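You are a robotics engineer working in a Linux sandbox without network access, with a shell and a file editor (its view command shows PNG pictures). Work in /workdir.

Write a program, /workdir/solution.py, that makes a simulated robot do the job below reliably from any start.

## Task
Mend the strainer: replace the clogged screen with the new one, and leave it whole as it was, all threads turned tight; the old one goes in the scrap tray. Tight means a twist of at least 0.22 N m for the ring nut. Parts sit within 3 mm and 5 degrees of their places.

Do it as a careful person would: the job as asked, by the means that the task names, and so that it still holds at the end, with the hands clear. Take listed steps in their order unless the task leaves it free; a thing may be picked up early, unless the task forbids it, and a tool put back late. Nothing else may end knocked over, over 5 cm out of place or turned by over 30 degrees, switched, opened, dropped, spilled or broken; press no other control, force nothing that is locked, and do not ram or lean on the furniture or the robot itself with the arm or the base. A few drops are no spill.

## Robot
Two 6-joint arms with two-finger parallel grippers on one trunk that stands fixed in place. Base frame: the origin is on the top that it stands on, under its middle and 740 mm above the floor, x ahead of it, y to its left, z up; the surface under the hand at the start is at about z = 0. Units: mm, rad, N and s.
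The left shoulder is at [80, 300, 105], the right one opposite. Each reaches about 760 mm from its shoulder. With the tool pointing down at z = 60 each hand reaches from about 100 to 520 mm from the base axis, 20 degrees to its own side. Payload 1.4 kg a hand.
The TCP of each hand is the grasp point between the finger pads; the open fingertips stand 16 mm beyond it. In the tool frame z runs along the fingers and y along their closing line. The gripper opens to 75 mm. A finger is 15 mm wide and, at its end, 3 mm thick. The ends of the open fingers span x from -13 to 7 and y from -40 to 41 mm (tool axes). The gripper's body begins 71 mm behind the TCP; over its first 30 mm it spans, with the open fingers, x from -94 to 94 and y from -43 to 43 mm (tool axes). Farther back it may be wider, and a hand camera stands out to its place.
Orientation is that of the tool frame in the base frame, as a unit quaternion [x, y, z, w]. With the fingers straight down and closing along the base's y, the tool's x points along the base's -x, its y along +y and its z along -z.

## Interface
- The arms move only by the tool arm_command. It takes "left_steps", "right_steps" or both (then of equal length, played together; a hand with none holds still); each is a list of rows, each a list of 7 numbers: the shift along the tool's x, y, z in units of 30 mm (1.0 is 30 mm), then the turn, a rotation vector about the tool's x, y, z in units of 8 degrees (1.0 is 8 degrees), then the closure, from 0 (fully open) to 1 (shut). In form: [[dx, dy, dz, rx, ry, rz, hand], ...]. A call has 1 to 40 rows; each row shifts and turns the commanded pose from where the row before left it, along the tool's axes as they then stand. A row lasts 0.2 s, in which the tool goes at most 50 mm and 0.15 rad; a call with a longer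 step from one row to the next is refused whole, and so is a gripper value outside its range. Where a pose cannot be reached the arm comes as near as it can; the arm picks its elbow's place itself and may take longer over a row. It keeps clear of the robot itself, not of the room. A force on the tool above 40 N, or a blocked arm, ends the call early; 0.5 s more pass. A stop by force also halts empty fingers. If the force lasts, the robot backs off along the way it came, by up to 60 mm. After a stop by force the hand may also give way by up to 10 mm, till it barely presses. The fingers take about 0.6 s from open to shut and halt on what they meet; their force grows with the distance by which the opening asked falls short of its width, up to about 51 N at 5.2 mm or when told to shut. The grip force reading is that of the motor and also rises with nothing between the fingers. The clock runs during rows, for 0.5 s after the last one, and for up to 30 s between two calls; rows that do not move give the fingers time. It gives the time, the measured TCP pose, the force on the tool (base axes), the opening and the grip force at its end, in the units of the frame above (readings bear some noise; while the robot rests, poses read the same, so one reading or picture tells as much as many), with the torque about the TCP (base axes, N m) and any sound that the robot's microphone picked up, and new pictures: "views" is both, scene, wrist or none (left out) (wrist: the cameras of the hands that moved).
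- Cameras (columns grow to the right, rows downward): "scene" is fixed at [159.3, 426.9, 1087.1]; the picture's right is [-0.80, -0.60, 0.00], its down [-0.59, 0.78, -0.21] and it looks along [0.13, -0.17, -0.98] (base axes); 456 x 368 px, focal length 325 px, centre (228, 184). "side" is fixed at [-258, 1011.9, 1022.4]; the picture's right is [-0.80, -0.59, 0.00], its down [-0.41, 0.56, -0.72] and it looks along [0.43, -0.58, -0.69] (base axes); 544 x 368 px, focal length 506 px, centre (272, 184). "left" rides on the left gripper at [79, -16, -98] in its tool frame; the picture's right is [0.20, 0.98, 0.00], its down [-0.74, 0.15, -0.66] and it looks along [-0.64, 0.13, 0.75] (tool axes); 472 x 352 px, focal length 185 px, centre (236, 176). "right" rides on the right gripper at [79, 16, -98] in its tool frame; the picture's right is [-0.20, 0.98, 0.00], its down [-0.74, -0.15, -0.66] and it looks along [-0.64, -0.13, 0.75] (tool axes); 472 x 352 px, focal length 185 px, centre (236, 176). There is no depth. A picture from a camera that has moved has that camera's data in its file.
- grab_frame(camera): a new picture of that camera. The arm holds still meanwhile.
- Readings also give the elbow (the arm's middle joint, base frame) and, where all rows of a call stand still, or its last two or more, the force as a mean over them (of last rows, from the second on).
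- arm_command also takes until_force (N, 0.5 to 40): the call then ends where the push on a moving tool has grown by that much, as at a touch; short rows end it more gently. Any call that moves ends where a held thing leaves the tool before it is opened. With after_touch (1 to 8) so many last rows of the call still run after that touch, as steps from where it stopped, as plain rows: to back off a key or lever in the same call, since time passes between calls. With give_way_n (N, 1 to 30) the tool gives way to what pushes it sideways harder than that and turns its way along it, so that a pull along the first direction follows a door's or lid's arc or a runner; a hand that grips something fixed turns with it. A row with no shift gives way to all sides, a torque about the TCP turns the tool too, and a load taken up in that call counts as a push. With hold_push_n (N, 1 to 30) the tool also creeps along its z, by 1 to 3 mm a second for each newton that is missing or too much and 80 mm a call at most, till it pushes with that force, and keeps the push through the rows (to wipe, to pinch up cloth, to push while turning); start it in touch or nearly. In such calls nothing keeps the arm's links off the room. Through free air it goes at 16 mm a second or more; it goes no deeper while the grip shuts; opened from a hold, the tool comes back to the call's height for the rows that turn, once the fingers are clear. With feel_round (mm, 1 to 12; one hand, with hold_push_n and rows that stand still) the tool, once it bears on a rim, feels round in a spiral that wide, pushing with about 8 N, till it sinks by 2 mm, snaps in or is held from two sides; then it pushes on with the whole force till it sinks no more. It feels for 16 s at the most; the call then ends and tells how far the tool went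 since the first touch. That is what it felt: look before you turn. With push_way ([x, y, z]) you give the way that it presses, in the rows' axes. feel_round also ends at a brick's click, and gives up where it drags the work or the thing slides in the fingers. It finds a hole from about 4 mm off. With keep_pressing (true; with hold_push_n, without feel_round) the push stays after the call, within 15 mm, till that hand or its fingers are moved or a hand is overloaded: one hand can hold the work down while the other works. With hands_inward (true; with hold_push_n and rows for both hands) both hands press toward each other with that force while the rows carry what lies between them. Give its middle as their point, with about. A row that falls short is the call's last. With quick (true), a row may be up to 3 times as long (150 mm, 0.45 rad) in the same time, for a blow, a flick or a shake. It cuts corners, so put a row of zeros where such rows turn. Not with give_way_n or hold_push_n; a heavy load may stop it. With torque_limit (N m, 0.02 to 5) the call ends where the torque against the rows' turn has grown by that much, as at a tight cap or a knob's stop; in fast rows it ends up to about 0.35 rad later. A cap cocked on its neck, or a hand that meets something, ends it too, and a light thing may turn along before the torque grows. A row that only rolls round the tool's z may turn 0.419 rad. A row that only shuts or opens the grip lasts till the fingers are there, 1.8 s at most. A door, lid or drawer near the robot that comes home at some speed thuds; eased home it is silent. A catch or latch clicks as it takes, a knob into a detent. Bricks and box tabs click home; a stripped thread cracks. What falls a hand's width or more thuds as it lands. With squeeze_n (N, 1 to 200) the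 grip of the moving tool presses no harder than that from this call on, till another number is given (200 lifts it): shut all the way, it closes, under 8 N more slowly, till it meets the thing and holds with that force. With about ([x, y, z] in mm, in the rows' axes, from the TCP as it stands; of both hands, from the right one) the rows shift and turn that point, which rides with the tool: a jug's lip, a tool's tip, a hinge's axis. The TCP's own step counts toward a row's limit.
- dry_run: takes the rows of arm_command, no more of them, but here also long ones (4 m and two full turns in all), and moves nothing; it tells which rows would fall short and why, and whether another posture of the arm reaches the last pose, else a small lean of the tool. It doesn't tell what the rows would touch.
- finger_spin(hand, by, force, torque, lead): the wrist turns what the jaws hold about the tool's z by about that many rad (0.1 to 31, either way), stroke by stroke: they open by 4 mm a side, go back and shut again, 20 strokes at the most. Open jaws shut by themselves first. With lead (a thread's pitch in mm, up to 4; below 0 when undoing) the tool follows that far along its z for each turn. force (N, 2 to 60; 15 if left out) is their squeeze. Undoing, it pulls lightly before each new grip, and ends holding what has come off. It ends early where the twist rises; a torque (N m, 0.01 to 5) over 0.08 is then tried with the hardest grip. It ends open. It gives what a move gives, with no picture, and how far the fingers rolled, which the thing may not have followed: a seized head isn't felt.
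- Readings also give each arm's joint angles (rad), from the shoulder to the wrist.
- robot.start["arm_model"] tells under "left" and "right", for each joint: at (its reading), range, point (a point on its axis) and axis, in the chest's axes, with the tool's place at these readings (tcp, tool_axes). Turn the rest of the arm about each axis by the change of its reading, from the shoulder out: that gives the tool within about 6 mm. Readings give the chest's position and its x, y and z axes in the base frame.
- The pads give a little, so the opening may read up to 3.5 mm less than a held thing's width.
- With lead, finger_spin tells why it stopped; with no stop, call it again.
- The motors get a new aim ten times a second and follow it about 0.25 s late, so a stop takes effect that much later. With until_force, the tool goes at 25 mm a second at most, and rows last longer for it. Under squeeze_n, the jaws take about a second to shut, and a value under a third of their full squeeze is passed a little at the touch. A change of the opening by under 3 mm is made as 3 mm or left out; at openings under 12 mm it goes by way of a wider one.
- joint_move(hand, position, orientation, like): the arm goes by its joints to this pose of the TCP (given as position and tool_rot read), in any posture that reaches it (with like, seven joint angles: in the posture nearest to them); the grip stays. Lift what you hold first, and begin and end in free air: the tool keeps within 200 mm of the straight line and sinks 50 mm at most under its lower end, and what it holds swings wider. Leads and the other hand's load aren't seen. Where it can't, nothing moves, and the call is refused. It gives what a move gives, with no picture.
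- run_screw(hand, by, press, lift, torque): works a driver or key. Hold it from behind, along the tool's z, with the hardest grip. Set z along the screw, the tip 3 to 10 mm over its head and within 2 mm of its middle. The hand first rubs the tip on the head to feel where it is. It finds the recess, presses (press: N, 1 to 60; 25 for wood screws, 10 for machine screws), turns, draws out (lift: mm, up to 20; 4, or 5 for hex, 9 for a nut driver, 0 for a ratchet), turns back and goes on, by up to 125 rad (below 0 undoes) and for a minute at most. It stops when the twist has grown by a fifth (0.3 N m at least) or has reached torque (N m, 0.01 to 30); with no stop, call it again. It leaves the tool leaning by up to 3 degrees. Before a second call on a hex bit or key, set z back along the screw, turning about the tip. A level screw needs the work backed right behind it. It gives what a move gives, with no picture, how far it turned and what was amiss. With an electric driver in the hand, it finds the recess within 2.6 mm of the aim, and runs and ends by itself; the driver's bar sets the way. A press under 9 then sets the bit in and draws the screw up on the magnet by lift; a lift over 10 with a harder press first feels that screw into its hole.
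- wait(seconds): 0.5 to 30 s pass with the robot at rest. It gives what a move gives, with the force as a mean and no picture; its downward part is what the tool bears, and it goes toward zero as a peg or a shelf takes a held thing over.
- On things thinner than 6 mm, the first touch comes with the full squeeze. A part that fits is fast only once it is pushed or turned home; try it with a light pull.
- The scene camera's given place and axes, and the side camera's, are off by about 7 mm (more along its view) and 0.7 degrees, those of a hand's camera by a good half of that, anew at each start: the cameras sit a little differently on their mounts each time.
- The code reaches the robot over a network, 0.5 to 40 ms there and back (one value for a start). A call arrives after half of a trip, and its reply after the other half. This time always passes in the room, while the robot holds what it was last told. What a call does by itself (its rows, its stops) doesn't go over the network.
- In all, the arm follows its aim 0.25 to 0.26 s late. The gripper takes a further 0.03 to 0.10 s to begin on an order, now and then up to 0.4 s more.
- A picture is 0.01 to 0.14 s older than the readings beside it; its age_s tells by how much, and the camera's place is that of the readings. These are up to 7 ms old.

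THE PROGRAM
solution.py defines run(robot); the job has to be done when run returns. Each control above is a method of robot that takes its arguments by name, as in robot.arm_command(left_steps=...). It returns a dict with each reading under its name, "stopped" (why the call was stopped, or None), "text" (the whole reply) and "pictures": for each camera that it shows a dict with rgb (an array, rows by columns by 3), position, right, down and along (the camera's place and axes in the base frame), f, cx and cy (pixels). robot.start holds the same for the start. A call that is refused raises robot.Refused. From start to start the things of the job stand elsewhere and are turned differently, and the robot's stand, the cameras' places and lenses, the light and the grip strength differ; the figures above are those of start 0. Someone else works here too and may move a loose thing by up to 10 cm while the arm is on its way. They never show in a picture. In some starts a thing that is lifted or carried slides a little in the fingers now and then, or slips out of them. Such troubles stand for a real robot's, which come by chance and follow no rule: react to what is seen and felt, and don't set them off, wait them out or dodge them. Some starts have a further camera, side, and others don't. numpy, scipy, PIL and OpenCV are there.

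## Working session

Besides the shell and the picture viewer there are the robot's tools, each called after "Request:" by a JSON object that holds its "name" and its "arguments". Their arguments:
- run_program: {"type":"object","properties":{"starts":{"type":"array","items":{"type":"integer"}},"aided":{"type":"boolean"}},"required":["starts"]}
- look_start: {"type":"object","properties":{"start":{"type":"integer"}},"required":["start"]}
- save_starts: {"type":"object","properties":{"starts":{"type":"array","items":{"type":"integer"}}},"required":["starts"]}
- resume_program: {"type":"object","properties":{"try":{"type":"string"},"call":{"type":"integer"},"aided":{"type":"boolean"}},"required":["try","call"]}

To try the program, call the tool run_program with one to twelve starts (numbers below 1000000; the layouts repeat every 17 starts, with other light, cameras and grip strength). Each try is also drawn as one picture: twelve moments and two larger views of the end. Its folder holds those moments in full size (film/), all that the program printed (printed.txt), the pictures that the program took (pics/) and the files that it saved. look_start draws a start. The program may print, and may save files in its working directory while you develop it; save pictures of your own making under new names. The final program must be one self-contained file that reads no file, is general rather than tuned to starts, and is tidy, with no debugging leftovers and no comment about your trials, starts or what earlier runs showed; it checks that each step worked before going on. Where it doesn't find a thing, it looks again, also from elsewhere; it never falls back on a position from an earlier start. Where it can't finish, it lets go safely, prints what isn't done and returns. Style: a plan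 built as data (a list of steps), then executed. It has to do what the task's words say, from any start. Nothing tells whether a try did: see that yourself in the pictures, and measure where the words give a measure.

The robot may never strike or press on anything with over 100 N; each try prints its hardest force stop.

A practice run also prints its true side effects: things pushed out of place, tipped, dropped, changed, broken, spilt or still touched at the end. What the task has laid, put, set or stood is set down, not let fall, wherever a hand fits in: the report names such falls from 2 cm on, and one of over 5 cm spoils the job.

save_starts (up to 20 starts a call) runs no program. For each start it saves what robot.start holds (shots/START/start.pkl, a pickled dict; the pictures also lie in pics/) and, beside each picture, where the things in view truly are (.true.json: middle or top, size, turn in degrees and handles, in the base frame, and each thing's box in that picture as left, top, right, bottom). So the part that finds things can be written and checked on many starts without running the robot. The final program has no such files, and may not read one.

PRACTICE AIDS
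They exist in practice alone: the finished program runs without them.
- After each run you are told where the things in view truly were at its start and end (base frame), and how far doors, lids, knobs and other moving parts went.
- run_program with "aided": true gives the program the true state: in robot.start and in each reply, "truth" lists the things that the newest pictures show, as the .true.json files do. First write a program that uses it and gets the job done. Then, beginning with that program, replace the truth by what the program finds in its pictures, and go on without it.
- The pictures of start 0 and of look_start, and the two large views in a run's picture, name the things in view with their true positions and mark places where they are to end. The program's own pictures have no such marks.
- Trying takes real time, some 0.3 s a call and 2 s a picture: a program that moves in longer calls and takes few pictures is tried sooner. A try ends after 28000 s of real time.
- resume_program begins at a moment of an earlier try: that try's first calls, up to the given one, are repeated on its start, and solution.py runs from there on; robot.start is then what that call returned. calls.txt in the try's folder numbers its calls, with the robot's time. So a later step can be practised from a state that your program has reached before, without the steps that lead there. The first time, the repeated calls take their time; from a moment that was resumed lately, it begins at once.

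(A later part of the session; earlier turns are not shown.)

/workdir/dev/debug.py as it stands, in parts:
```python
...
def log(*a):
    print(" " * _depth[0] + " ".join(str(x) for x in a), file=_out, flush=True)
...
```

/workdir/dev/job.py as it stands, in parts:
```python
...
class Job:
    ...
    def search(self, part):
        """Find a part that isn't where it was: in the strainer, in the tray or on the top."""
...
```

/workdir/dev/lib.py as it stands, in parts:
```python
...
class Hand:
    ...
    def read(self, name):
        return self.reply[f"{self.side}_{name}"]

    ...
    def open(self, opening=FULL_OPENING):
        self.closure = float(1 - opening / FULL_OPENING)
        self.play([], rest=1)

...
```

```bash
cd /workdir; ls runs/023_start12 runs/023_start12/pics | head -120; cat dev/debug.py; cat dev/x14.py
```

```text
runs/023_start12:
calls.txt
film
film.png
log.pkl
log.txt
pics
printed.txt
solution.py

runs/023_start12/pics:
000_left.json
000_left.png
000_right.json
000_right.png
000_scene.json
000_scene.png
000_side.json
000_side.png
001_scene.json
001_scene.png
009_scene.json
009_scene.png
012_left.json
012_left.png
014_left.json
014_left.png
017_left.json
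017_left.png
019_left.json
019_left.png
020_scene.json
020_scene.png
022_left.json
022_left.png
024_left.json
024_left.png
085_scene.json
085_scene.png
087_left.json
087_left.png
096_left.json
096_left.png
110_left.json
110_left.png
111_scene.json
111_scene.png
113_left.json
113_left.png
126_left.json
126_left.png
128_scene.json
128_scene.png
130_scene.json
130_scene.png
132_scene.json
132_scene.png
134_scene.json
134_scene.png
136_left.json
136_left.png
137_scene.json
137_scene.png
139_left.json
139_left.png
146_scene.json
146_scene.png
149_left.json
149_left.png
162_scene.json
162_scene.png
163_left.json
163_left.png
166_left.json
166_left.png
182_left.json
182_left.png
184_scene.json
184_scene.png
187_left.json
187_left.png
196_scene.json
196_scene.png
197_left.json
197_left.png
209_scene.json
209_scene.png
210_scene.json
210_scene.png
213_left.json
213_left.png
215_left.json
215_left.png
218_left.json
218_left.png
223_left.json
223_left.png
231_left.json
231_left.png
245_left.json
245_left.png
246_scene.json
246_scene.png
248_left.json
248_left.png
250_left.json
250_left.png
255_left.json
255_left.png
259_left.json
259_left.png
279_left.json
279_left.png
293_left.json
293_left.png
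295_left.json
295_left.png
297_left.json
297_left.png
378_left.json


# ---- development logging (not part of the final program)
import pickle, functools, traceback, time
np.set_printoptions(suppress=True, linewidth=250, precision=1)
LOG = []
_out = open("log.txt", "w")
_depth = [0]
def log(*a):
    print(" " * _depth[0] + " ".join(str(x) for x in a), file=_out, flush=True)
def _fmt(x):
    if isinstance(x, Part): return x.name
    if isinstance(x, Place): return "%s%s%s" % (x.kind, x.foot, np.degrees(x.axis))
    if isinstance(x, View): return "view"
    if isinstance(x, np.ndarray): return str(x) if x.ndim == 1 else "R"
    if isinstance(x, (float, np.floating)): return "%.2f" % x
    if isinstance(x, (tuple, list)): return "(" + ",".join(_fmt(v) for v in x[:8]) + ")"
    if isinstance(x, dict): return "{" + ",".join("%s:%s" % (_fmt(k), _fmt(v)) for k, v in x.items()) + "}"
    if isinstance(x, Hand): return x.side
    return str(x)
def _brief(r):
    return " ".join("%s%s y%s t%s" % (o["name"][:4], [int(v) for v in o["centre"]], int(o["yaw"]), o["tilt"]) for o in r.get("truth", []) if "centre" in o and o["name"] not in ("leaflet",))
JOB = []
def _wrap(name):
    f = getattr(Job, name)
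    @functools.wraps(f)
    def g(self, *a, **k):
        JOB[:] = [self]; before = dict(self.places)
        log(">", name, *map(_fmt, a)); _depth[0] += 1
        try:
            r = f(self, *a, **k)
        except Trouble as e:
            log("! Trouble", e); raise
        finally:
            _depth[0] -= 1
        ch = {p: v for p, v in self.places.items() if before.get(p) is not v}
        if r is not None or ch: log("<", name, _fmt(r), _fmt(ch) if ch else "")
        return r
    setattr(Job, name, g)
for _n in list(vars(Job)):
    if callable(getattr(Job, _n)) and _n not in ("__init__", "held", "obstacles", "body", "gaps", "clearance", "check_hold", "go", "move", "overheads", "overhead", "nut_pose", "stroke", "twist", "holding_pose", "can_serve", "foot_height", "grip_nut", "patches", "lost", "over_strainer", "idle", "room", "has_room", "free_places") and not _n.startswith("_"):
        _wrap(_n)
for _P in (PLAN, BEFORE_RETRY, ON_GIVING_UP): _P[:] = [(n, getattr(Job, s.__name__), a) for n, s, a in _P]
_fc, _fp = fit_camera, fit_part
def fit_camera(*a, **k):
    r = _fc(*a, **k); log("  cam", r[0], _fmt(r[2])); return r
def fit_part(*a, **k):
    r = _fp(*a, **k); log("  part", r[0], np.degrees(r[1]), _fmt(r[2])); return r
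class Recorder:
    def __init__(self, robot, fed=()):
        self.robot, self.start, self.Refused, self.fed = robot, robot.start, robot.Refused, list(fed)
    def __getattr__(self, name):
        def call(**k):
            r = self.fed.pop(0) if self.fed else dict(getattr(self.robot, name)(**k))
            LOG.append((name, {a: b for a, b in k.items() if "steps" not in a}, None, r))
            if name == "grab_frame":
                log(len(LOG), "look", k["camera"], _brief(r))
            elif JOB:
                H = [h for h in JOB[0].hands if h.side + "_steps" in k][0]; old, H.reply = H.reply, r
                P, R = H.pose(); q, p, _ = H.reading(); H.reply = old
                log(len(LOG), "t%.0f" % r["clock"], "n%d" % len(k[H.side + "_steps"]), "P", P, "lag", p - H.aim_p, "F", r[H.side + "_force"], "Tz", r[H.side + "_ft_torque"][2], "gap", r[H.side + "_finger_gap"], r["stopped"] or "",
                    *[l for l in r["text"].split("\n") if not l.startswith(("left_", "right_", "clock", "chest", "left joints", "right joints", "taken", "stopped"))])
            return r
        return call
_run = run
REPLAY = None
def run(robot):
    rec = Recorder(robot)
    if REPLAY:
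        start, L = pickle.load(open("/workdir/runs/%s/log.pkl" % REPLAY[0], "rb"))
        rec.start, rec.fed = start, [l[3] for l in L[:REPLAY[1]]]
    try:
        _run(rec)
    except Exception:
        log(traceback.format_exc()); print(traceback.format_exc()[-600:])
    finally:
        pickle.dump((dict(rec.start), LOG), open("log.pkl", "wb"))

_plain = _run
LAYOUTS = {0:(351,609),1:(258,465),2:(285,219),3:(365,133),4:(246,191),5:(228,156),6:(302,438),7:(265,469),8:(375,291),9:(101,146),10:(225,97),11:(178,168),12:(235,153),13:(216,383),14:(281,480),15:(151,190),16:(343,569)}
def _drop_on_way(part, share, skip=0):
    f, done = Job.travel, []
    def travel(self, P, R):
        if self.held() is not part or len(done) > skip: return f(self, P, R)
        if np.linalg.norm((P - self.hand.pose()[0])[:2]) < 60: return f(self, P, R)
        done.append(1)
        if len(done) <= skip: return f(self, P, R)
        H, robot = self.hand, self.hand.robot
        def dropping(poses):
            k = max(1, int(share * len(poses))); log("** FAULT drop", part.name, k, len(poses))
            class Fake:
                Refused = robot.Refused
                def arm_command(_, left_steps, **o):
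                    return robot.arm_command(left_steps=[r[:6] + [1.0 if i < k else 0.0] for i, r in enumerate(left_steps)], **o)
            H.robot = Fake(); H.follow(poses[:k + 3], 3); H.robot = robot; H.closure = 0.0
            H.nudge(UP * 25); H.shut(25); self.check_hold()
        self.go = dropping
        try: f(self, P, R)
        finally: del self.go
    Job.travel = travel
def _run(robot):
    c = {o["name"]: o["centre"] for o in robot.start["truth"] if "centre" in o}["screen"]
    s = min(LAYOUTS, key=lambda k: np.hypot(LAYOUTS[k][0] - c[0], LAYOUTS[k][1] - c[1]))
    _drop_on_way(*FAULTS[s]); _plain(robot)
FAULTS = {0: (NEW_SCREEN, .2), 1: (OLD_SCREEN, .1), 2: (OLD_SCREEN, .05), 3: (BOWL, .05), 4: (OLD_SCREEN, .15), 5: (NEW_SCREEN, .25), 6: (OLD_SCREEN, .2), 7: (NEW_SCREEN, .3),
          8: (NEW_SCREEN, .4), 9: (OLD_SCREEN, .1), 10: (NEW_SCREEN, .3), 11: (NEW_SCREEN, .5), 12: (OLD_SCREEN, .2), 13: (NEW_SCREEN, .35), 14: (BOWL, .25, 1), 15: (OLD_SCREEN, .3), 16: (NEW_SCREEN, .3)}
```

```bash
cd /workdir; grep -n "" runs/023_start12/log.txt | cut -c1-240 | awk 'NR>200 && NR<345'
```

```text
201:  ! Trouble the clogged screen slipped out of the fingers
202: ! Trouble the clogged screen slipped out of the fingers
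203:> empty_hand
204:> withdraw
205: 97 t185 n1 P [341.4 -26.9 165. ] lag [-1.3 -2.2  1.4] F [0.6, -0.5, 0.4] Tz 0.01 gap 75.0 
206:> bring clogged screen tray
207: > search clogged screen
208:  > come_over_strainer
209:   > travel [346.6  69.1 165. ] R
210:    98 t187 n7 P [344.9  67.1 166.7] lag [-1.6 -2.   1.7] F [-1.9, 1.1, -1.6] Tz -0.01 gap 75.0 
211:  > seated_height clogged screen
212:   > sight
213:    99 look left scre[235, 153, 39] y-179 t0 stra[211, 21, 35] y-111 t0 ring[210, 21, 10] y-70 t0 clog[229, 79, 14] y-91 t90 scra[350, -220, 20] y-90 t0
214:      cam [ 0.1  0.3 -0.3  0.2  0.   0.2] {plate:(68,1.00)}
215:   < sight view 
216:     part [346.6  69.1  42.3] [ 0.   0.  57.3] (6,0.11)
217:     part [346.6  69.1  42.5] [ 0.   0.  57.3] (6,0.11)
218:     part [346.6  69.1  50.5] [-0.   0.  57.3] (8,0.15)
219:     part [346.6  69.1  50.5] [-0.   0.  57.3] (8,0.15)
220:     part [346.6  69.1  67.3] [ 0.   0.  57.3] (2,0.04)
221:  > tray_filled
222:   > step_aside left 1.75
223:    > travel [ 24.4 496.8 200. ] R
224:     100 t193 n28 P [ 22.3 493.9 201.2] lag [-2.  -2.8  1.2] F [1.9, -0.9, -1.5] Tz 0.01 gap 75.0 
225:   101 look scene scre[235, 153, 39] y-179 t0 stra[211, 21, 35] y-111 t0 ring[210, 21, 10] y-70 t0 clog[229, 79, 14] y-91 t90
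226:   > step_aside left -1.00
227:    > travel [168.1 131.7 200. ] R
228:     102 t200 n28 P [166.8 131.1 201.7] lag [-1.2 -0.6  1.7] F [-0.4, 0.1, -0.4] Tz 0.02 gap 75.0 
229:   103 look scene scre[235, 153, 39] y-179 t0 stra[211, 21, 35] y-111 t0 ring[210, 21, 10] y-70 t0 clog[229, 79, 14] y-91 t90 scra[350, -220, 20] y-90 t0
230:   > step_aside left 0.50
231:    > travel [235.5 395.9 200. ] R
232:     104 t203 n15 P [234.7 392.3 203.6] lag [-0.8 -3.5  3.6] F [-0.4, -0.8, -0.5] Tz 0.03 gap 75.0 
233:   105 look scene scre[235, 153, 39] y-179 t0 stra[211, 21, 35] y-111 t0 ring[210, 21, 10] y-70 t0 clog[229, 79, 14] y-91 t90
234:  < tray_filled False 
235:  > step_aside left 1.75
236:   > travel [ 24.4 496.8 200. ] R
237:    106 t206 n13 P [ 23.  493.3 202.7] lag [-1.4 -3.4  2.7] F [1.0, -1.0, -0.4] Tz 0.05 gap 75.0 
238:  107 look scene scre[235, 153, 39] y-179 t0 stra[211, 21, 35] y-111 t0 ring[210, 21, 10] y-70 t0 clog[229, 79, 14] y-91 t90
239:  > travel [214.3  88.  150. ] R
240:   108 t214 n29 P [213.3  89.3 152.9] lag [-0.9  1.3  2.9] F [-1.3, 2.1, -1.2] Tz 0.03 gap 75.0 
241:  > spot clogged screen
242:   109 look left scre[235, 153, 39] y-179 t0 stra[211, 21, 35] y-111 t0 ring[210, 21, 10] y-70 t0 clog[229, 79, 14] y-91 t90 scra[350, -220, 20] y-90 t0
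243:     part [217.5  90.   -0.1] [ 0.   0.1 57.3] (11,0.11)
244:     part [185.1 115.7   0. ] [-0.  -0.  57.3] (23,0.31)
245:     part [218.3 114.    0.1] [ 0.1  0.  57.3] (23,0.22)
246:     part [205.6 177.   -0. ] [-0.  -0.  57.3] (1,0.03)
247:     part [188.7  69.6  -0.3] [ 0.  -0.2 57.3] (23,0.22)
248:     part [309.2  94.1   0.5] [ 0.1 -0.1 57.3] (16,0.15)
249:     part [185.8  95.3  12.7] [57.3  1.1  1.6] (46,0.43)
250:  < spot True {clogged screen:table[185.8  95.3  12.7][57.3  1.1  1.6]}
251: < search table[185.8  95.3  12.7][57.3  1.1  1.6] {clogged screen:table[185.8  95.3  12.7][57.3  1.1  1.6]}
252: > keep_track
253:  110 look scene scre[235, 153, 39] y-179 t0 stra[211, 21, 35] y-111 t0 ring[210, 21, 10] y-70 t0 clog[229, 79, 14] y-91 t90 scra[350, -220, 20] y-90 t0
254: > tray_place
255: < tray_place [ 336.1 -164.3    4. ] 
256: > pick_up clogged screen [ 336.1 -164.3    4. ]
257:  > withdraw
258:  > take_fallen clogged screen
259:   > lying_grip clogged screen
260:   < lying_grip ([239.7  96.4  19. ],R,0) 
261:   > travel [239.7  96.4  69. ] R
262:    111 t217 n13 P [238.9  94.6  74.1] lag [-0.7 -1.8  5.1] F [0.2, -0.2, 0.6] Tz 0.0 gap 75.0 
263:   > spot clogged screen
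264:    112 look left scre[235, 153, 39] y-179 t0 stra[211, 21, 35] y-111 t0 ring[210, 21, 10] y-70 t0 clog[229, 79, 14] y-91 t90 scra[350, -220, 20] y-90 t0
265:      part [231.8  98.6  -0.4] [-0.  -0.1 57.3] (14,0.14)
266:      part [296.8  42.8   0.7] [ 0.1  0.1 57.3] (14,0.13)
267:      part [190.2  84.8  -0.2] [ 0.   0.  57.3] (16,0.17)
268:      part [191.5  51.3   0.3] [ 0.1  0.  57.3] (30,0.31)
269:      part [278.8  74.6   0.6] [ 0.  -0.1 57.3] (17,0.16)
270:      part [229.8  95.5  -0.7] [-0.2 -0.  57.3] (17,0.17)
271:      part [207.   45.   -0.7] [-0.1  0.5 57.3] (29,0.29)
272:      part [201.4  36.5  -0.1] [-0.2  0.  57.3] (16,0.16)
273:      part [283.2 116.8  -1. ] [ 0.1  0.  57.3] (15,0.14)
274:      part [263.6  97.8  15. ] [-57.3   0.9   0.5] (47,0.45)
275:   < spot True {clogged screen:table[263.6  97.8  15. ][-57.3   0.9   0.5]}
276:   > lying_grip clogged screen
277:   < lying_grip ([209.6  98.6  19. ],R,0.30) {clogged screen:table[185.6  98.9  15.7][57.3 -0.9 -0.5]}
278:   > travel [209.6  98.6  69. ] R
279:    113 t220 n11 P [208.9  96.6  86.2] lag [-0.5 -2.  17.2] F [0.1, 1.2, 11.4] Tz -0.05 gap 74.7 
280:   114 t222 n1 P [211.4  87.5  85.4] lag [  2.1 -11.1  16.4] F [-2.5, 1.0, 7.7] Tz -0.01 gap 50.4 
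281:   115 t224 n6 P [216.   75.2  83.1] lag [  7.1 -23.3  56.1] F [1.3, 0.1, 2.7] Tz -0.03 gap 50.4 stopped in row 6 (left hand): the force on the tool passed its limit at 40 N (the readings are from after the stop); the commanded pose is 
282:   ! Trouble the arm stopped in row 6 (left hand): the force on the tool passed its limit at 40 N (the readings are from after the stop); the commanded pose is now the measured one
283:  ! Trouble the arm stopped in row 6 (left hand): the force on the tool passed its limit at 40 N (the readings are from after the stop); the commanded pose is now the measured one
284: ! Trouble the arm stopped in row 6 (left hand): the force on the tool passed its limit at 40 N (the readings are from after the stop); the commanded pose is now the measured one
285:> empty_hand
286:> withdraw
287: 116 t225 n1 P [214.4  78.9  82.4] lag [-1.7  3.7 -0.8] F [-0.8, 0.9, 1.3] Tz 0.0 gap 75.0  stops so far: 1, the hardest at 40 N
288: 117 t226 n4 P [209.9  86.1 110.9] lag [-4.6  7.2 -9.1] F [0.1, 0.2, -0.8] Tz -0.01 gap 75.0  stops so far: 1, the hardest at 40 N
289:> bring clogged screen tray
290: > keep_track
291:  118 look scene scre[235, 153, 39] y-179 t0 stra[217, 0, 35] y-114 t0 ring[217, 0, 10] y-71 t0 clog[229, 79, 14] y-91 t90 scra[350, -220, 20] y-90 t0
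292: > tray_place
293: < tray_place [ 336.1 -164.3    4. ] 
294: > pick_up clogged screen [ 336.1 -164.3    4. ]
295:  > withdraw
296:   119 t227 n2 P [206.5  92.3 114.8] lag [-3.6  6.2 -5.2] F [-0.7, 1.2, -0.7] Tz 0.01 gap 75.0  stops so far: 1, the hardest at 40 N
297:  > take_fallen clogged screen
298:   > lying_grip clogged screen
299:   < lying_grip ([209.6  98.6  19. ],R,0.30) 
300:   > travel [209.6  98.6  69. ] R
301:    120 t229 n7 P [204.4 105.9  66.9] lag [-5.3  7.3 -2. ] F [-0.2, -0.2, 0.3] Tz 0.04 gap 75.0  stops so far: 1, the hardest at 40 N
302:   > spot clogged screen
303:    121 look left scre[235, 153, 39] y-179 t0 stra[217, 0, 35] y-114 t0 ring[217, 0, 10] y-71 t0 clog[229, 79, 14] y-91 t90 scra[350, -220, 20] y-90 t0
304:      part [255.4  99.    0.5] [-0.1  0.  57.3] (18,0.17)
305:      part [249.4  39.2   0.1] [ 0.1  0.1 57.3] (17,0.16)
306:      part [164.2  92.3  -0. ] [-0.   0.  57.3] (11,0.11)
307:      part [158.5  51.5  -0.3] [-0.  -0.  57.3] (10,0.10)
308:      part [239.5  79.    1.1] [ 0.1 -0.2 57.3] (32,0.30)
309:      part [203.7 150.9  -0.2] [-0.  -0.  57.3] (13,0.12)
310:      part [150.2  90.4   0.1] [-0.   0.  57.3] (3,0.03)
311:      part [197.2  33.7   0.2] [-0.  -0.1 57.3] (17,0.16)
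312:      part [225.5 172.9   0.4] [ 0.1 -0.1 57.3] (15,0.14)
313:      part [201.   98.8  18.2] [57.   0.3 -5.9] (23,0.22)
314:   < spot True {clogged screen:table[201.   98.8  18.2][57.   0.3 -5.9]}
315:   > lying_grip clogged screen
316:   < lying_grip ([254.7  99.1  19. ],R,0) 
317:   > travel [254.7  99.1  69. ] R
318:    122 t232 n11 P [250.8 107.8  65.9] lag [-4.   8.7 -3.1] F [0.6, -0.8, 0.9] Tz -0.04 gap 75.0  stops so far: 1, the hardest at 40 N
319:   123 t234 n1 P [250.2 107.9  63.7] lag [-4.6  8.8 -5.3] F [-0.4, -0.8, -0.3] Tz -0.02 gap 50.4  stops so far: 1, the hardest at 40 N
320:   124 t235 n5 P [248.  108.4  23.9] lag [-6.8  9.3 -3.1] F [-0.3, 0.1, 0.6] Tz 0.03 gap 50.4  stops so far: 1, the hardest at 40 N
321:   125 t236 n1 P [251.6 104.8  21. ] lag [-6.6 10.5 -3.5] F [-1.6, 0.5, 1.7] Tz 0.0 gap 50.2  stops so far: 1, the hardest at 40 N
322:   126 t237 n1 P [251.3 103.6  21.1] lag [-9.4 13.8 -1.7] F [-3.4, 3.3, 1.8] Tz 0.05 gap 50.2  stops so far: 1, the hardest at 40 N
323:   127 t238 n1 P [251.1 103.3  21.5] lag [-12.3  17.2   0.4] F [-0.1, -0.2, 4.4] Tz 0.05 gap 50.1  stops so far: 1, the hardest at 40 N
324:   128 t238 n1 P [251.4 102.8  21. ] lag [-14.9  20.    1.9] F [-5.6, 5.8, 4.8] Tz 0.13 gap 50.1  stops so far: 1, the hardest at 40 N
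325:   129 t239 n1 P [252.1 103.1  20.9] lag [-16.8  23.3   3.4] F [-4.8, 4.4, 5.7] Tz 0.14 gap 49.9  stops so far: 1, the hardest at 40 N
326:   > close_on clogged screen
327:    130 t241 n1 P [256.1  94.4  20. ] lag [-12.7  14.6   2.5] F [-3.6, 2.7, 4.2] Tz 0.07 gap 26.6  stops so far: 1, the hardest at 40 N
328:   < close_on None {clogged screen:hand[55.1  0.   1.6][-57.    0.    6.1]}
329:   131 t243 n6 P [257.6  99.5  55.2] lag [-6.1  9.4 -8.9] F [-0.4, 0.7, -1.2] Tz -0.01 gap 26.6  stops so far: 1, the hardest at 40 N
330:  < take_fallen None {clogged screen:hand[16.3  0.  19.7][  0.    0.  -57.3]}
331: < pick_up None {clogged screen:hand[16.3  0.  19.7][  0.    0.  -57.3]}
332: > discard clogged screen
333:  > tray_place
334:  < tray_place [ 336.1 -164.3    4. ] 
335:  > roll_at [ 336.1 -164.3    4. ] clogged screen -0.00
336:  > travel [ 344.5 -178.4   83.7] R
337:   132 t248 n17 P [ 340.4 -164.1   73.3] lag [ -4.3  14.2 -10.6] F [-2.6, 4.3, 0.7] Tz -0.03 gap 26.6  stops so far: 1, the hardest at 40 N
338:  > keep_track
339:   133 look scene scre[235, 153, 39] y-179 t0 stra[221, -14, 35] y-138 t0 ring[221, -14, 10] y-78 t0 clog[335, -157, 57] y-14 t74 scra[356, -235, 20] y-90 t0
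340:  < keep_track None {bowl:table[210.2   1.    0. ][ 0.   0.  57.3]}
341:  134 look left scre[235, 153, 39] y-179 t0 stra[221, -14, 35] y-138 t0 ring[221, -14, 10] y-78 t0 clog[335, -157, 57] y-14 t74 scra[356, -235, 20] y-90 t0
342:  > tray_place
343:  < tray_place [ 336.1 -192.3    4. ] 
344:  > roll_at [ 336.1 -192.3    4. ] clogged screen -0.00
```

```bash
cd /workdir/dev; cat > t_lag.py <<'E'
import glob,re,numpy as np
rows=[]
for f in sorted(glob.glob('/workdir/runs/0[12]*_start*/log.txt')):
    run=f.split('/')[-2]
    if int(run[:3])<13: continue
    L=open(f).read().split('\n')
    for i,l in enumerate(L):
        m=re.match(r'\s*> travel \[(.*?)\]',l)
        if m and i+1<len(L):
            n=re.search(r' P \[(.*?)\] lag \[(.*?)\]',L[i+1])
            if n:
                T=np.array(m[1].split(),float);P=np.array(n[1].split(),float);lag=np.array(n[2].split(),float)
                rows.append((run,i,*(P-T),*lag))
A=np.array([r[2:] for r in rows]);print(len(A))
for k,name in ((2,'dz'),):
    o=np.argsort(-A[:,k])[:14]
    for j in o: print(rows[j][0],rows[j][1],A[j].round(1))
print('low'); o=np.argsort(A[:,2])[:8]
for j in o: print(rows[j][0],rows[j][1],A[j].round(1))
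print('lat'); d=np.linalg.norm(A[:,:2],axis=1); o=np.argsort(-d)[:25]
for j in o: print(rows[j][0],rows[j][1],A[j].round(1))
print(np.percentile(A[:,2],[1,50,99]),np.percentile(d,[50,90,99]))
E
python t_lag.py; cat ana.py
```

```text
2416
021_start6 412 [ 8.5 -0.8 27.5  9.1 -1.5 27.7]
021_start6 449 [ 2.3 -9.1 22.4  2.6 -9.6 22.8]
021_start6 486 [ 5.4 -1.9 21.8  5.9 -2.2 21.8]
021_start0 412 [ 2.2  3.  18.8  2.8  3.  18.6]
023_start12 277 [-0.7 -2.  17.2 -0.5 -2.  17.2]
021_start8 309 [ 1.3  2.4 11.8  1.4  2.3 11.7]
021_start0 500 [ 1.9  3.  11.4  2.3  3.  11.2]
021_start6 523 [ 2.4  4.9 11.4  2.9  4.9 11.1]
015_start14 311 [-3.  -1.3  9.3 -2.9 -1.2  9.3]
015_start14 134 [-2.  -0.5  8.9 -1.9 -0.4  8.9]
020_start2 234 [ -11.  -149.6    8.7   -8.2 -150.3    6.9]
015_start14 397 [-2.5 -0.5  8.7 -2.4 -0.5  8.7]
022_start10 271 [1.1 0.2 8.4 1.1 0.2 8.4]
017_start26 181 [2.5 1.5 7.8 2.5 1.5 7.6]
low
020_start4 248 [ 109.7  620.7 -101.6  123.8  632.6  -99.2]
020_start4 174 [ -0.1  -2.2 -28.2  -0.5  -1.7 -28.4]
020_start4 194 [ -0.2  -2.1 -28.   -0.6  -1.6 -28.2]
020_start4 214 [ -0.2  -2.1 -27.9  -0.6  -1.6 -28.1]
020_start4 234 [ -0.2  -2.  -27.7  -0.6  -1.5 -27.9]
015_start9 183 [ -1.3   3.  -16.5  -1.4   3.1 -15.7]
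021_start4 277 [  9.2  -4.5 -11.8   8.8  -4.9 -11.7]
023_start12 335 [ -4.1  14.3 -10.4  -4.3  14.2 -10.6]
lat
020_start4 248 [ 109.7  620.7 -101.6  123.8  632.6  -99.2]
020_start2 234 [ -11.  -149.6    8.7   -8.2 -150.3    6.9]
021_start8 460 [28.7 87.2  6.  29.5 86.7  5.5]
021_start8 500 [28.8 85.6  6.5 29.  85.2  5.9]
021_start4 253 [61.6 61.4  2.2 61.4 61.1  1. ]
021_start8 420 [40.2 75.3  1.1 40.9 74.5  0.4]
021_start4 333 [26.3 78.   5.3 25.2 78.4  3.5]
021_start4 373 [27.5 76.   4.2 26.2 76.5  2.2]
021_start4 293 [20.1 77.1  0.5 19.2 77.6 -1.5]
021_start2 378 [ 21.1  55.1  -6.8  20.4  53.9 -10.1]
021_start2 329 [ 1.8 26.5  0.3  1.4 26.3 -0.1]
021_start2 370 [ 2.6 24.8  0.   2.2 24.5 -0.1]
021_start2 288 [ 3.3 24.1  3.2  3.  23.8  3. ]
021_start2 389 [22.2  2.9 -5.2 23.2  2.2 -5.7]
017_start28 188 [-18.   12.5  -0.8 -18.   12.5  -0.6]
017_start28 585 [-14.9 -14.   -1.  -16.5 -14.   -1.1]
016_start90009 466 [-14.9 -12.8   1.7 -17.  -13.1   2. ]
016_start4004 472 [-14.3 -11.4  -2.1 -12.9 -12.4  -1.8]
021_start9 606 [-13.2 -11.9  -2.2 -12.2 -11.8  -2.1]
023_start12 344 [-2.5 17.5 -9.  -1.2 17.1 -9.2]
017_start26 494 [-13.5 -11.4  -2.2 -12.5 -11.5  -2. ]
013_start5 466 [-11.6 -11.3  -1.4 -12.3 -11.1  -1.3]
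013_start8 471 [-12.4 -10.3  -1.8 -12.2 -10.1  -1.6]
022_start9 654 [-11.5 -11.   -1.5 -10.7 -11.1  -1.3]
023_start15 658 [-12.6  -9.2  -2.5 -13.2  -8.7  -2.5]
[-6.8 -0.5  6.5] [ 1.92093727  4.61409849 15.59540973]
import sys,glob,re,pickle,numpy as np
np.set_printoptions(suppress=True,precision=1,linewidth=200)
def nums(s): return np.array([float(x) for x in re.findall(r'-?\d+\.?\d*',s)])
for run in sys.argv[1:]:
  for d in sorted(glob.glob(f'/workdir/runs/{int(run):03d}_start*'),key=lambda d:int(d.split('start')[1])):
    txt=open(d+'/log.txt').read(); out=[]
    last={}
    for l in txt.split('\n'):
        m=re.match(r'\s*(\d+) look',l)
        if m:
            for n,c,y,t in re.findall(r'(\w{4})\[([^\]]*)\] y(-?\d+) t(\d+)',l):
                c=nums(c); rest=c[2]<45 or int(t)>20
                if n in last and last[n][1] and rest and np.linalg.norm(c-last[n][0])>4 and n!='ring': out.append(f'MOVE@{m.group(1)} {n} {last[n][0]}->{c} t{t}')
                if int(t)>6 and n!='ring': out.append(f'TILT@{m.group(1)} {n} {c} {t}')
                last[n]=(c,rest)
    hold=None;dev=[]
    for m in re.finditer(r'< (close_on|measure_hold) None \{(.*?):hand(\[.*?\])(\[.*?\])',txt):
        v=np.r_[nums(m.group(3)),nums(m.group(4))]
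        if m.group(1)=='measure_hold':
            dd=v-hold
            if np.abs(dd[:3]).max()>2.5 or abs(dd[3])>2.5: out.append(f'SLIDE {m.group(2)} {dd[[0,1,2,3]]}')
        hold=v
    F=np.array([np.linalg.norm(nums(x)) for x in re.findall(r' F (\[.*?\])',txt)])
    grips=re.findall(r'< choose_grip (\S+)',txt)
    low=re.findall(r'< lower (\S+)',txt); tops=re.findall(r'< nut_top (\S+)',txt)
    tr=sorted(set(re.findall(r'! Trouble (.*)',txt)))
    nos=len(re.findall(r'> sight',txt))-len(re.findall(r'< sight view',txt))
    fin=re.findall(r'Tz (\S+) gap \S+\s*\n\s*< snug True',txt)
    print(d.split('/')[-1],'Fmax %.0f'%F.max(),''.join(g for g in grips if g!='(0.35,0)'),'low',*[round(float(x)) for x in low],'top',*tops,'Tz',*fin,'nosight',nos,tr or '','short' if 'out of reach' in txt else '',*out)
```

View /workdir/runs/023_start16/film.png

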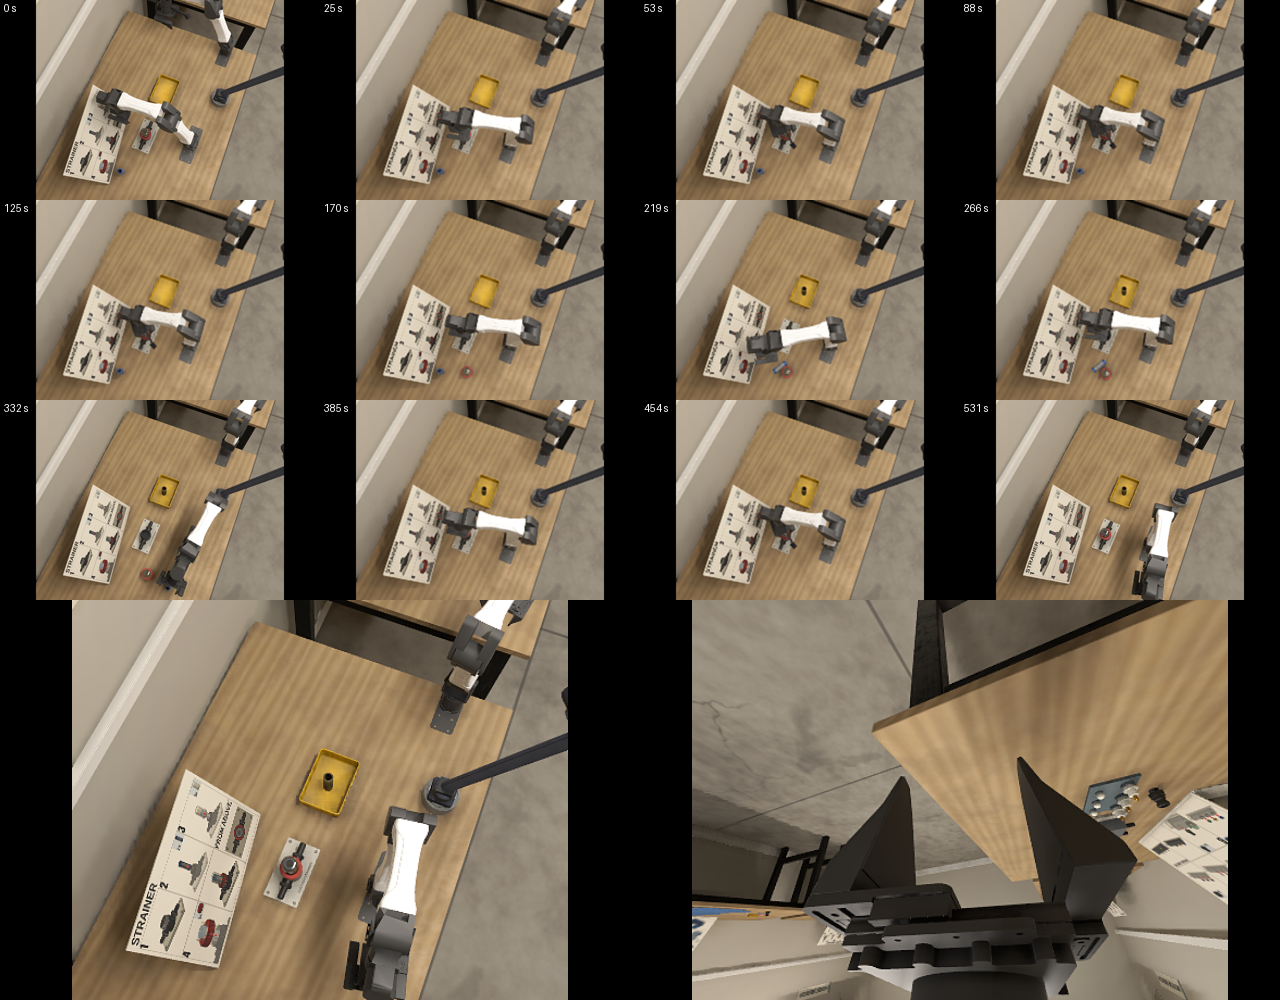

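```bash
cd /workdir; sed -n 170,215p runs/017_start28/log.txt | cut -c1-200; echo ....; sed -n 560,590p runs/017_start28/log.txt | cut -c1-200; echo; sed -n 180,190p runs/015_start9/log.txt | cut -c1-200
```

```text
  < sight view 
  86 t163 n4 P [360.6  41.3 105. ] lag [-0.1 -2.3  2.2] F [-0.3, 0.6, 0.7] Tz -0.02 gap 75.0 
  87 t164 n1 P [360.   43.3 101.6] lag [-0.6 -2.2  0.2] F [-2.9, 1.0, 0.0] Tz 0.04 gap 75.0 
  > close_on clogged screen
   88 t167 n1 P [360.4  44.2 101. ] lag [-0.3 -1.3 -0.4] F [-0.1, -0.6, -0.1] Tz 0.04 gap 26.7 
  < close_on None {clogged screen:hand[29.3 -0.  48.9][-30.   -0.  -48.8]}
  89 t169 n8 P [360.5  44.3 122. ] lag [-0.1 -1.2 -5.2] F [-0.1, -0.1, -1.1] Tz 0.0 gap 26.7 
  90 t171 n4 P [359.5  44.7 142.2] lag [-1.1 -0.8 -6.1] F [-0.2, -0.2, -1.7] Tz 0.01 gap 26.7 
 < take_out None {clogged screen:hand[29.3 -0.  48.9][-30.   -0.  -48.8]}
 > discard clogged screen
  > tray_place
  < tray_place [ 350.4 -190.1    4. ] 
  > travel [ 350.1 -189.6  121. ] R
   91 t174 n13 P [ 351.9 -188.8  118.3] lag [ 1.7  1.  -2.7] F [0.6, -2.6, -0.1] Tz 0.02 gap 26.7 
  > keep_track
   92 look scene 
  93 look left 
  > tray_place
  < tray_place [ 376.3 -207.2    4. ] 
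  > travel [ 376.  -206.7  121. ] R
   94 t175 n5 P [ 358.  -194.2  120.2] lag [-18.   12.5  -0.6] F [-0.5, 0.5, -0.4] Tz 0.01 gap 26.7  left hand out of reach, approached as far as the arm can: row 2 (row 2: the arm can't take that pos
   ! Trouble the arm fell short
  ! Trouble the arm fell short
 ! Trouble the arm fell short
> recover
 > park clogged screen
  > free_place clogged screen (0.55)
  < free_place [350.6 243.6   0. ] 
  > travel [350.1 243.7  97. ] R
   95 t180 n21 P [349.  243.9  97.3] lag [-1.   0.1  0.2] F [0.8, -0.1, 0.1] Tz 0.02 gap 26.7 
  96 look left 
  > measure_hold view
     part [29.3  0.2 48. ] [-30.4   0.1 -48.6] (56,0.54)
     part [28.1  0.5 51. ] [-28.3  -0.2 -49.8] (36,0.35)
     part [29.2  0.2 48. ] [-30.3   0.1 -48.6] (56,0.54)
     part [29.3  0.2 48. ] [-30.4   0.1 -48.6] (56,0.54)
     part [31.5  0.2 53.1] [-29.5   0.1 -49.1] (13,0.12)
     part [29.2  0.2 48. ] [-30.3   0.1 -48.6] (56,0.54)
     part [31.7  0.2 53.4] [-29.6   0.1 -49.1] (11,0.11)
     part [29.2  0.2 48. ] [-30.3   0.1 -48.6] (56,0.54)
     part [29.3  0.2 48. ] [-30.4   0.1 -48.6] (56,0.54)
  < measure_hold None {clogged screen:hand[29.3  0.2 48. ][-30.4   0.1 -48.6]}
  97 t181 n2 P [350.3 244.1  77.6] lag [0.3 0.5 3.4] F [-0.4, -0.3, 1.4] Tz 0.03 gap 26.7 
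  > lower [350.6 243.6   0. ]
   98 t182 n2 P [349.5 244.1  72.8] lag [-0.3  0.9  2.5] F [-0.1, -0.8, 0.8] Tz 0.03 gap 26.7 
   99 t183 n2 P [350.1 243.9  68.8] lag [0.1 0.9 2.6] F [-0.1, -0.5, 0.1] Tz 0.03 gap 26.7 
....
 > snug 0.09
  252 t399 n3 P [359.3  43.2  66.7] lag [ 0.4 -0.3  0.2] F [0.6, -1.6, -0.2] Tz -0.12 gap 56.4 
  253 t400 n3 P [359.   42.9  66.7] lag [ 0.1 -0.6  0.2] F [0.3, -1.1, 0.6] Tz 0.17 gap 56.4 
  254 t401 n3 P [358.8  42.3  66.8] lag [-0.1 -1.2  0.3] F [2.4, -1.9, 2.3] Tz 0.48 gap 56.4 
  255 t402 n3 P [358.5  42.6  66.6] lag [-0.3 -1.   0.3] F [-1.3, -0.7, 0.1] Tz 0.62 gap 56.4 
  256 t403 n2 P [358.5  42.6  66.6] lag [-0.3 -1.   0.3] F [2.5, -1.6, 0.4] Tz 0.7 gap 56.4 
 < snug True 
 > leave_nut
  257 t404 n1 P [361.1  42.5  66.7] lag [ 2.3 -1.2  0.5] F [1.2, -1.0, 0.7] Tz 0.04 gap 75.0 
  258 t407 n11 P [360.1  42.5 108.5] lag [-1.  -1.8 -3.4] F [-0.8, 0.2, -0.9] Tz 0.0 gap 75.0 
  259 t408 n4 P [360.6  44.  156.9] lag [-0.5 -0.2 -3.2] F [1.7, -2.1, 0.5] Tz 0.01 gap 75.0 
 > nut_top
  > seated_height bowl
   > sight
    260 look left 
      cam [-0.3  0.9 -0.3 -0.1 -0.2 -0.1] {plate:(65,0.98)}
   < sight view 
     part [360.6  43.9  52.3] [ 0.   0.1 57.3] (58,0.97)
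     part [360.6  43.9  52.3] [ 0.   0.1 57.3] (58,0.97)
     part [360.6  43.9  52.3] [ 0.   0.1 57.3] (58,0.97)
     part [360.7  43.7  66.3] [ 0.   0.  57.3] (22,0.37)
     part [360.7  43.7  67.4] [ 0.   0.1 57.3] (25,0.42)
  < seated_height 52.34 
 < nut_top 72.34 
> stand_clear
 > step_aside left
  > travel [ 24.4 496.8 200. ] R
   261 t415 n29 P [  9.5 482.8 199. ] lag [-16.5 -14.   -1.1] F [0.0, -0.7, -1.3] Tz -0.02 gap 75.0 

 < take_out None {clogged screen:hand[20.6 -0.  55.1][-19.4   0.  -53.9]}
 > discard clogged screen
  > tray_place
  < tray_place [ 298.6 -132.9    4. ] 
  > travel [ 298.9 -133.5  122.8] R
   93 t175 n13 P [ 297.6 -130.5  106.3] lag [ -1.4   3.1 -15.7] F [2.9, -4.6, -0.8] Tz 0.0 gap 26.8 
  > keep_track
   94 look scene scre[101, 146, 39] y-59 t0 stra[167, 5, 35] y-120 t0 ring[167, 5, 10] y-81 t0 clog[299, -145, 110] y-112 t2 scra[300, -170, 20] y-90 t0
  95 look left scre[101, 146, 39] y-59 t0 stra[167, 5, 35] y-120 t0 ring[167, 5, 10] y-81 t0 clog[300, -146, 112] y-112 t2 scra[300, -170, 20] y-90 t0
  96 t176 n2 P [ 299.7 -136.9   92.4] lag [ 0.8 -3.4  3.3] F [-2.8, 6.8, -4.1] Tz 0.07 gap 26.8 
  > lower [ 298.6 -132.9    4. ]
```

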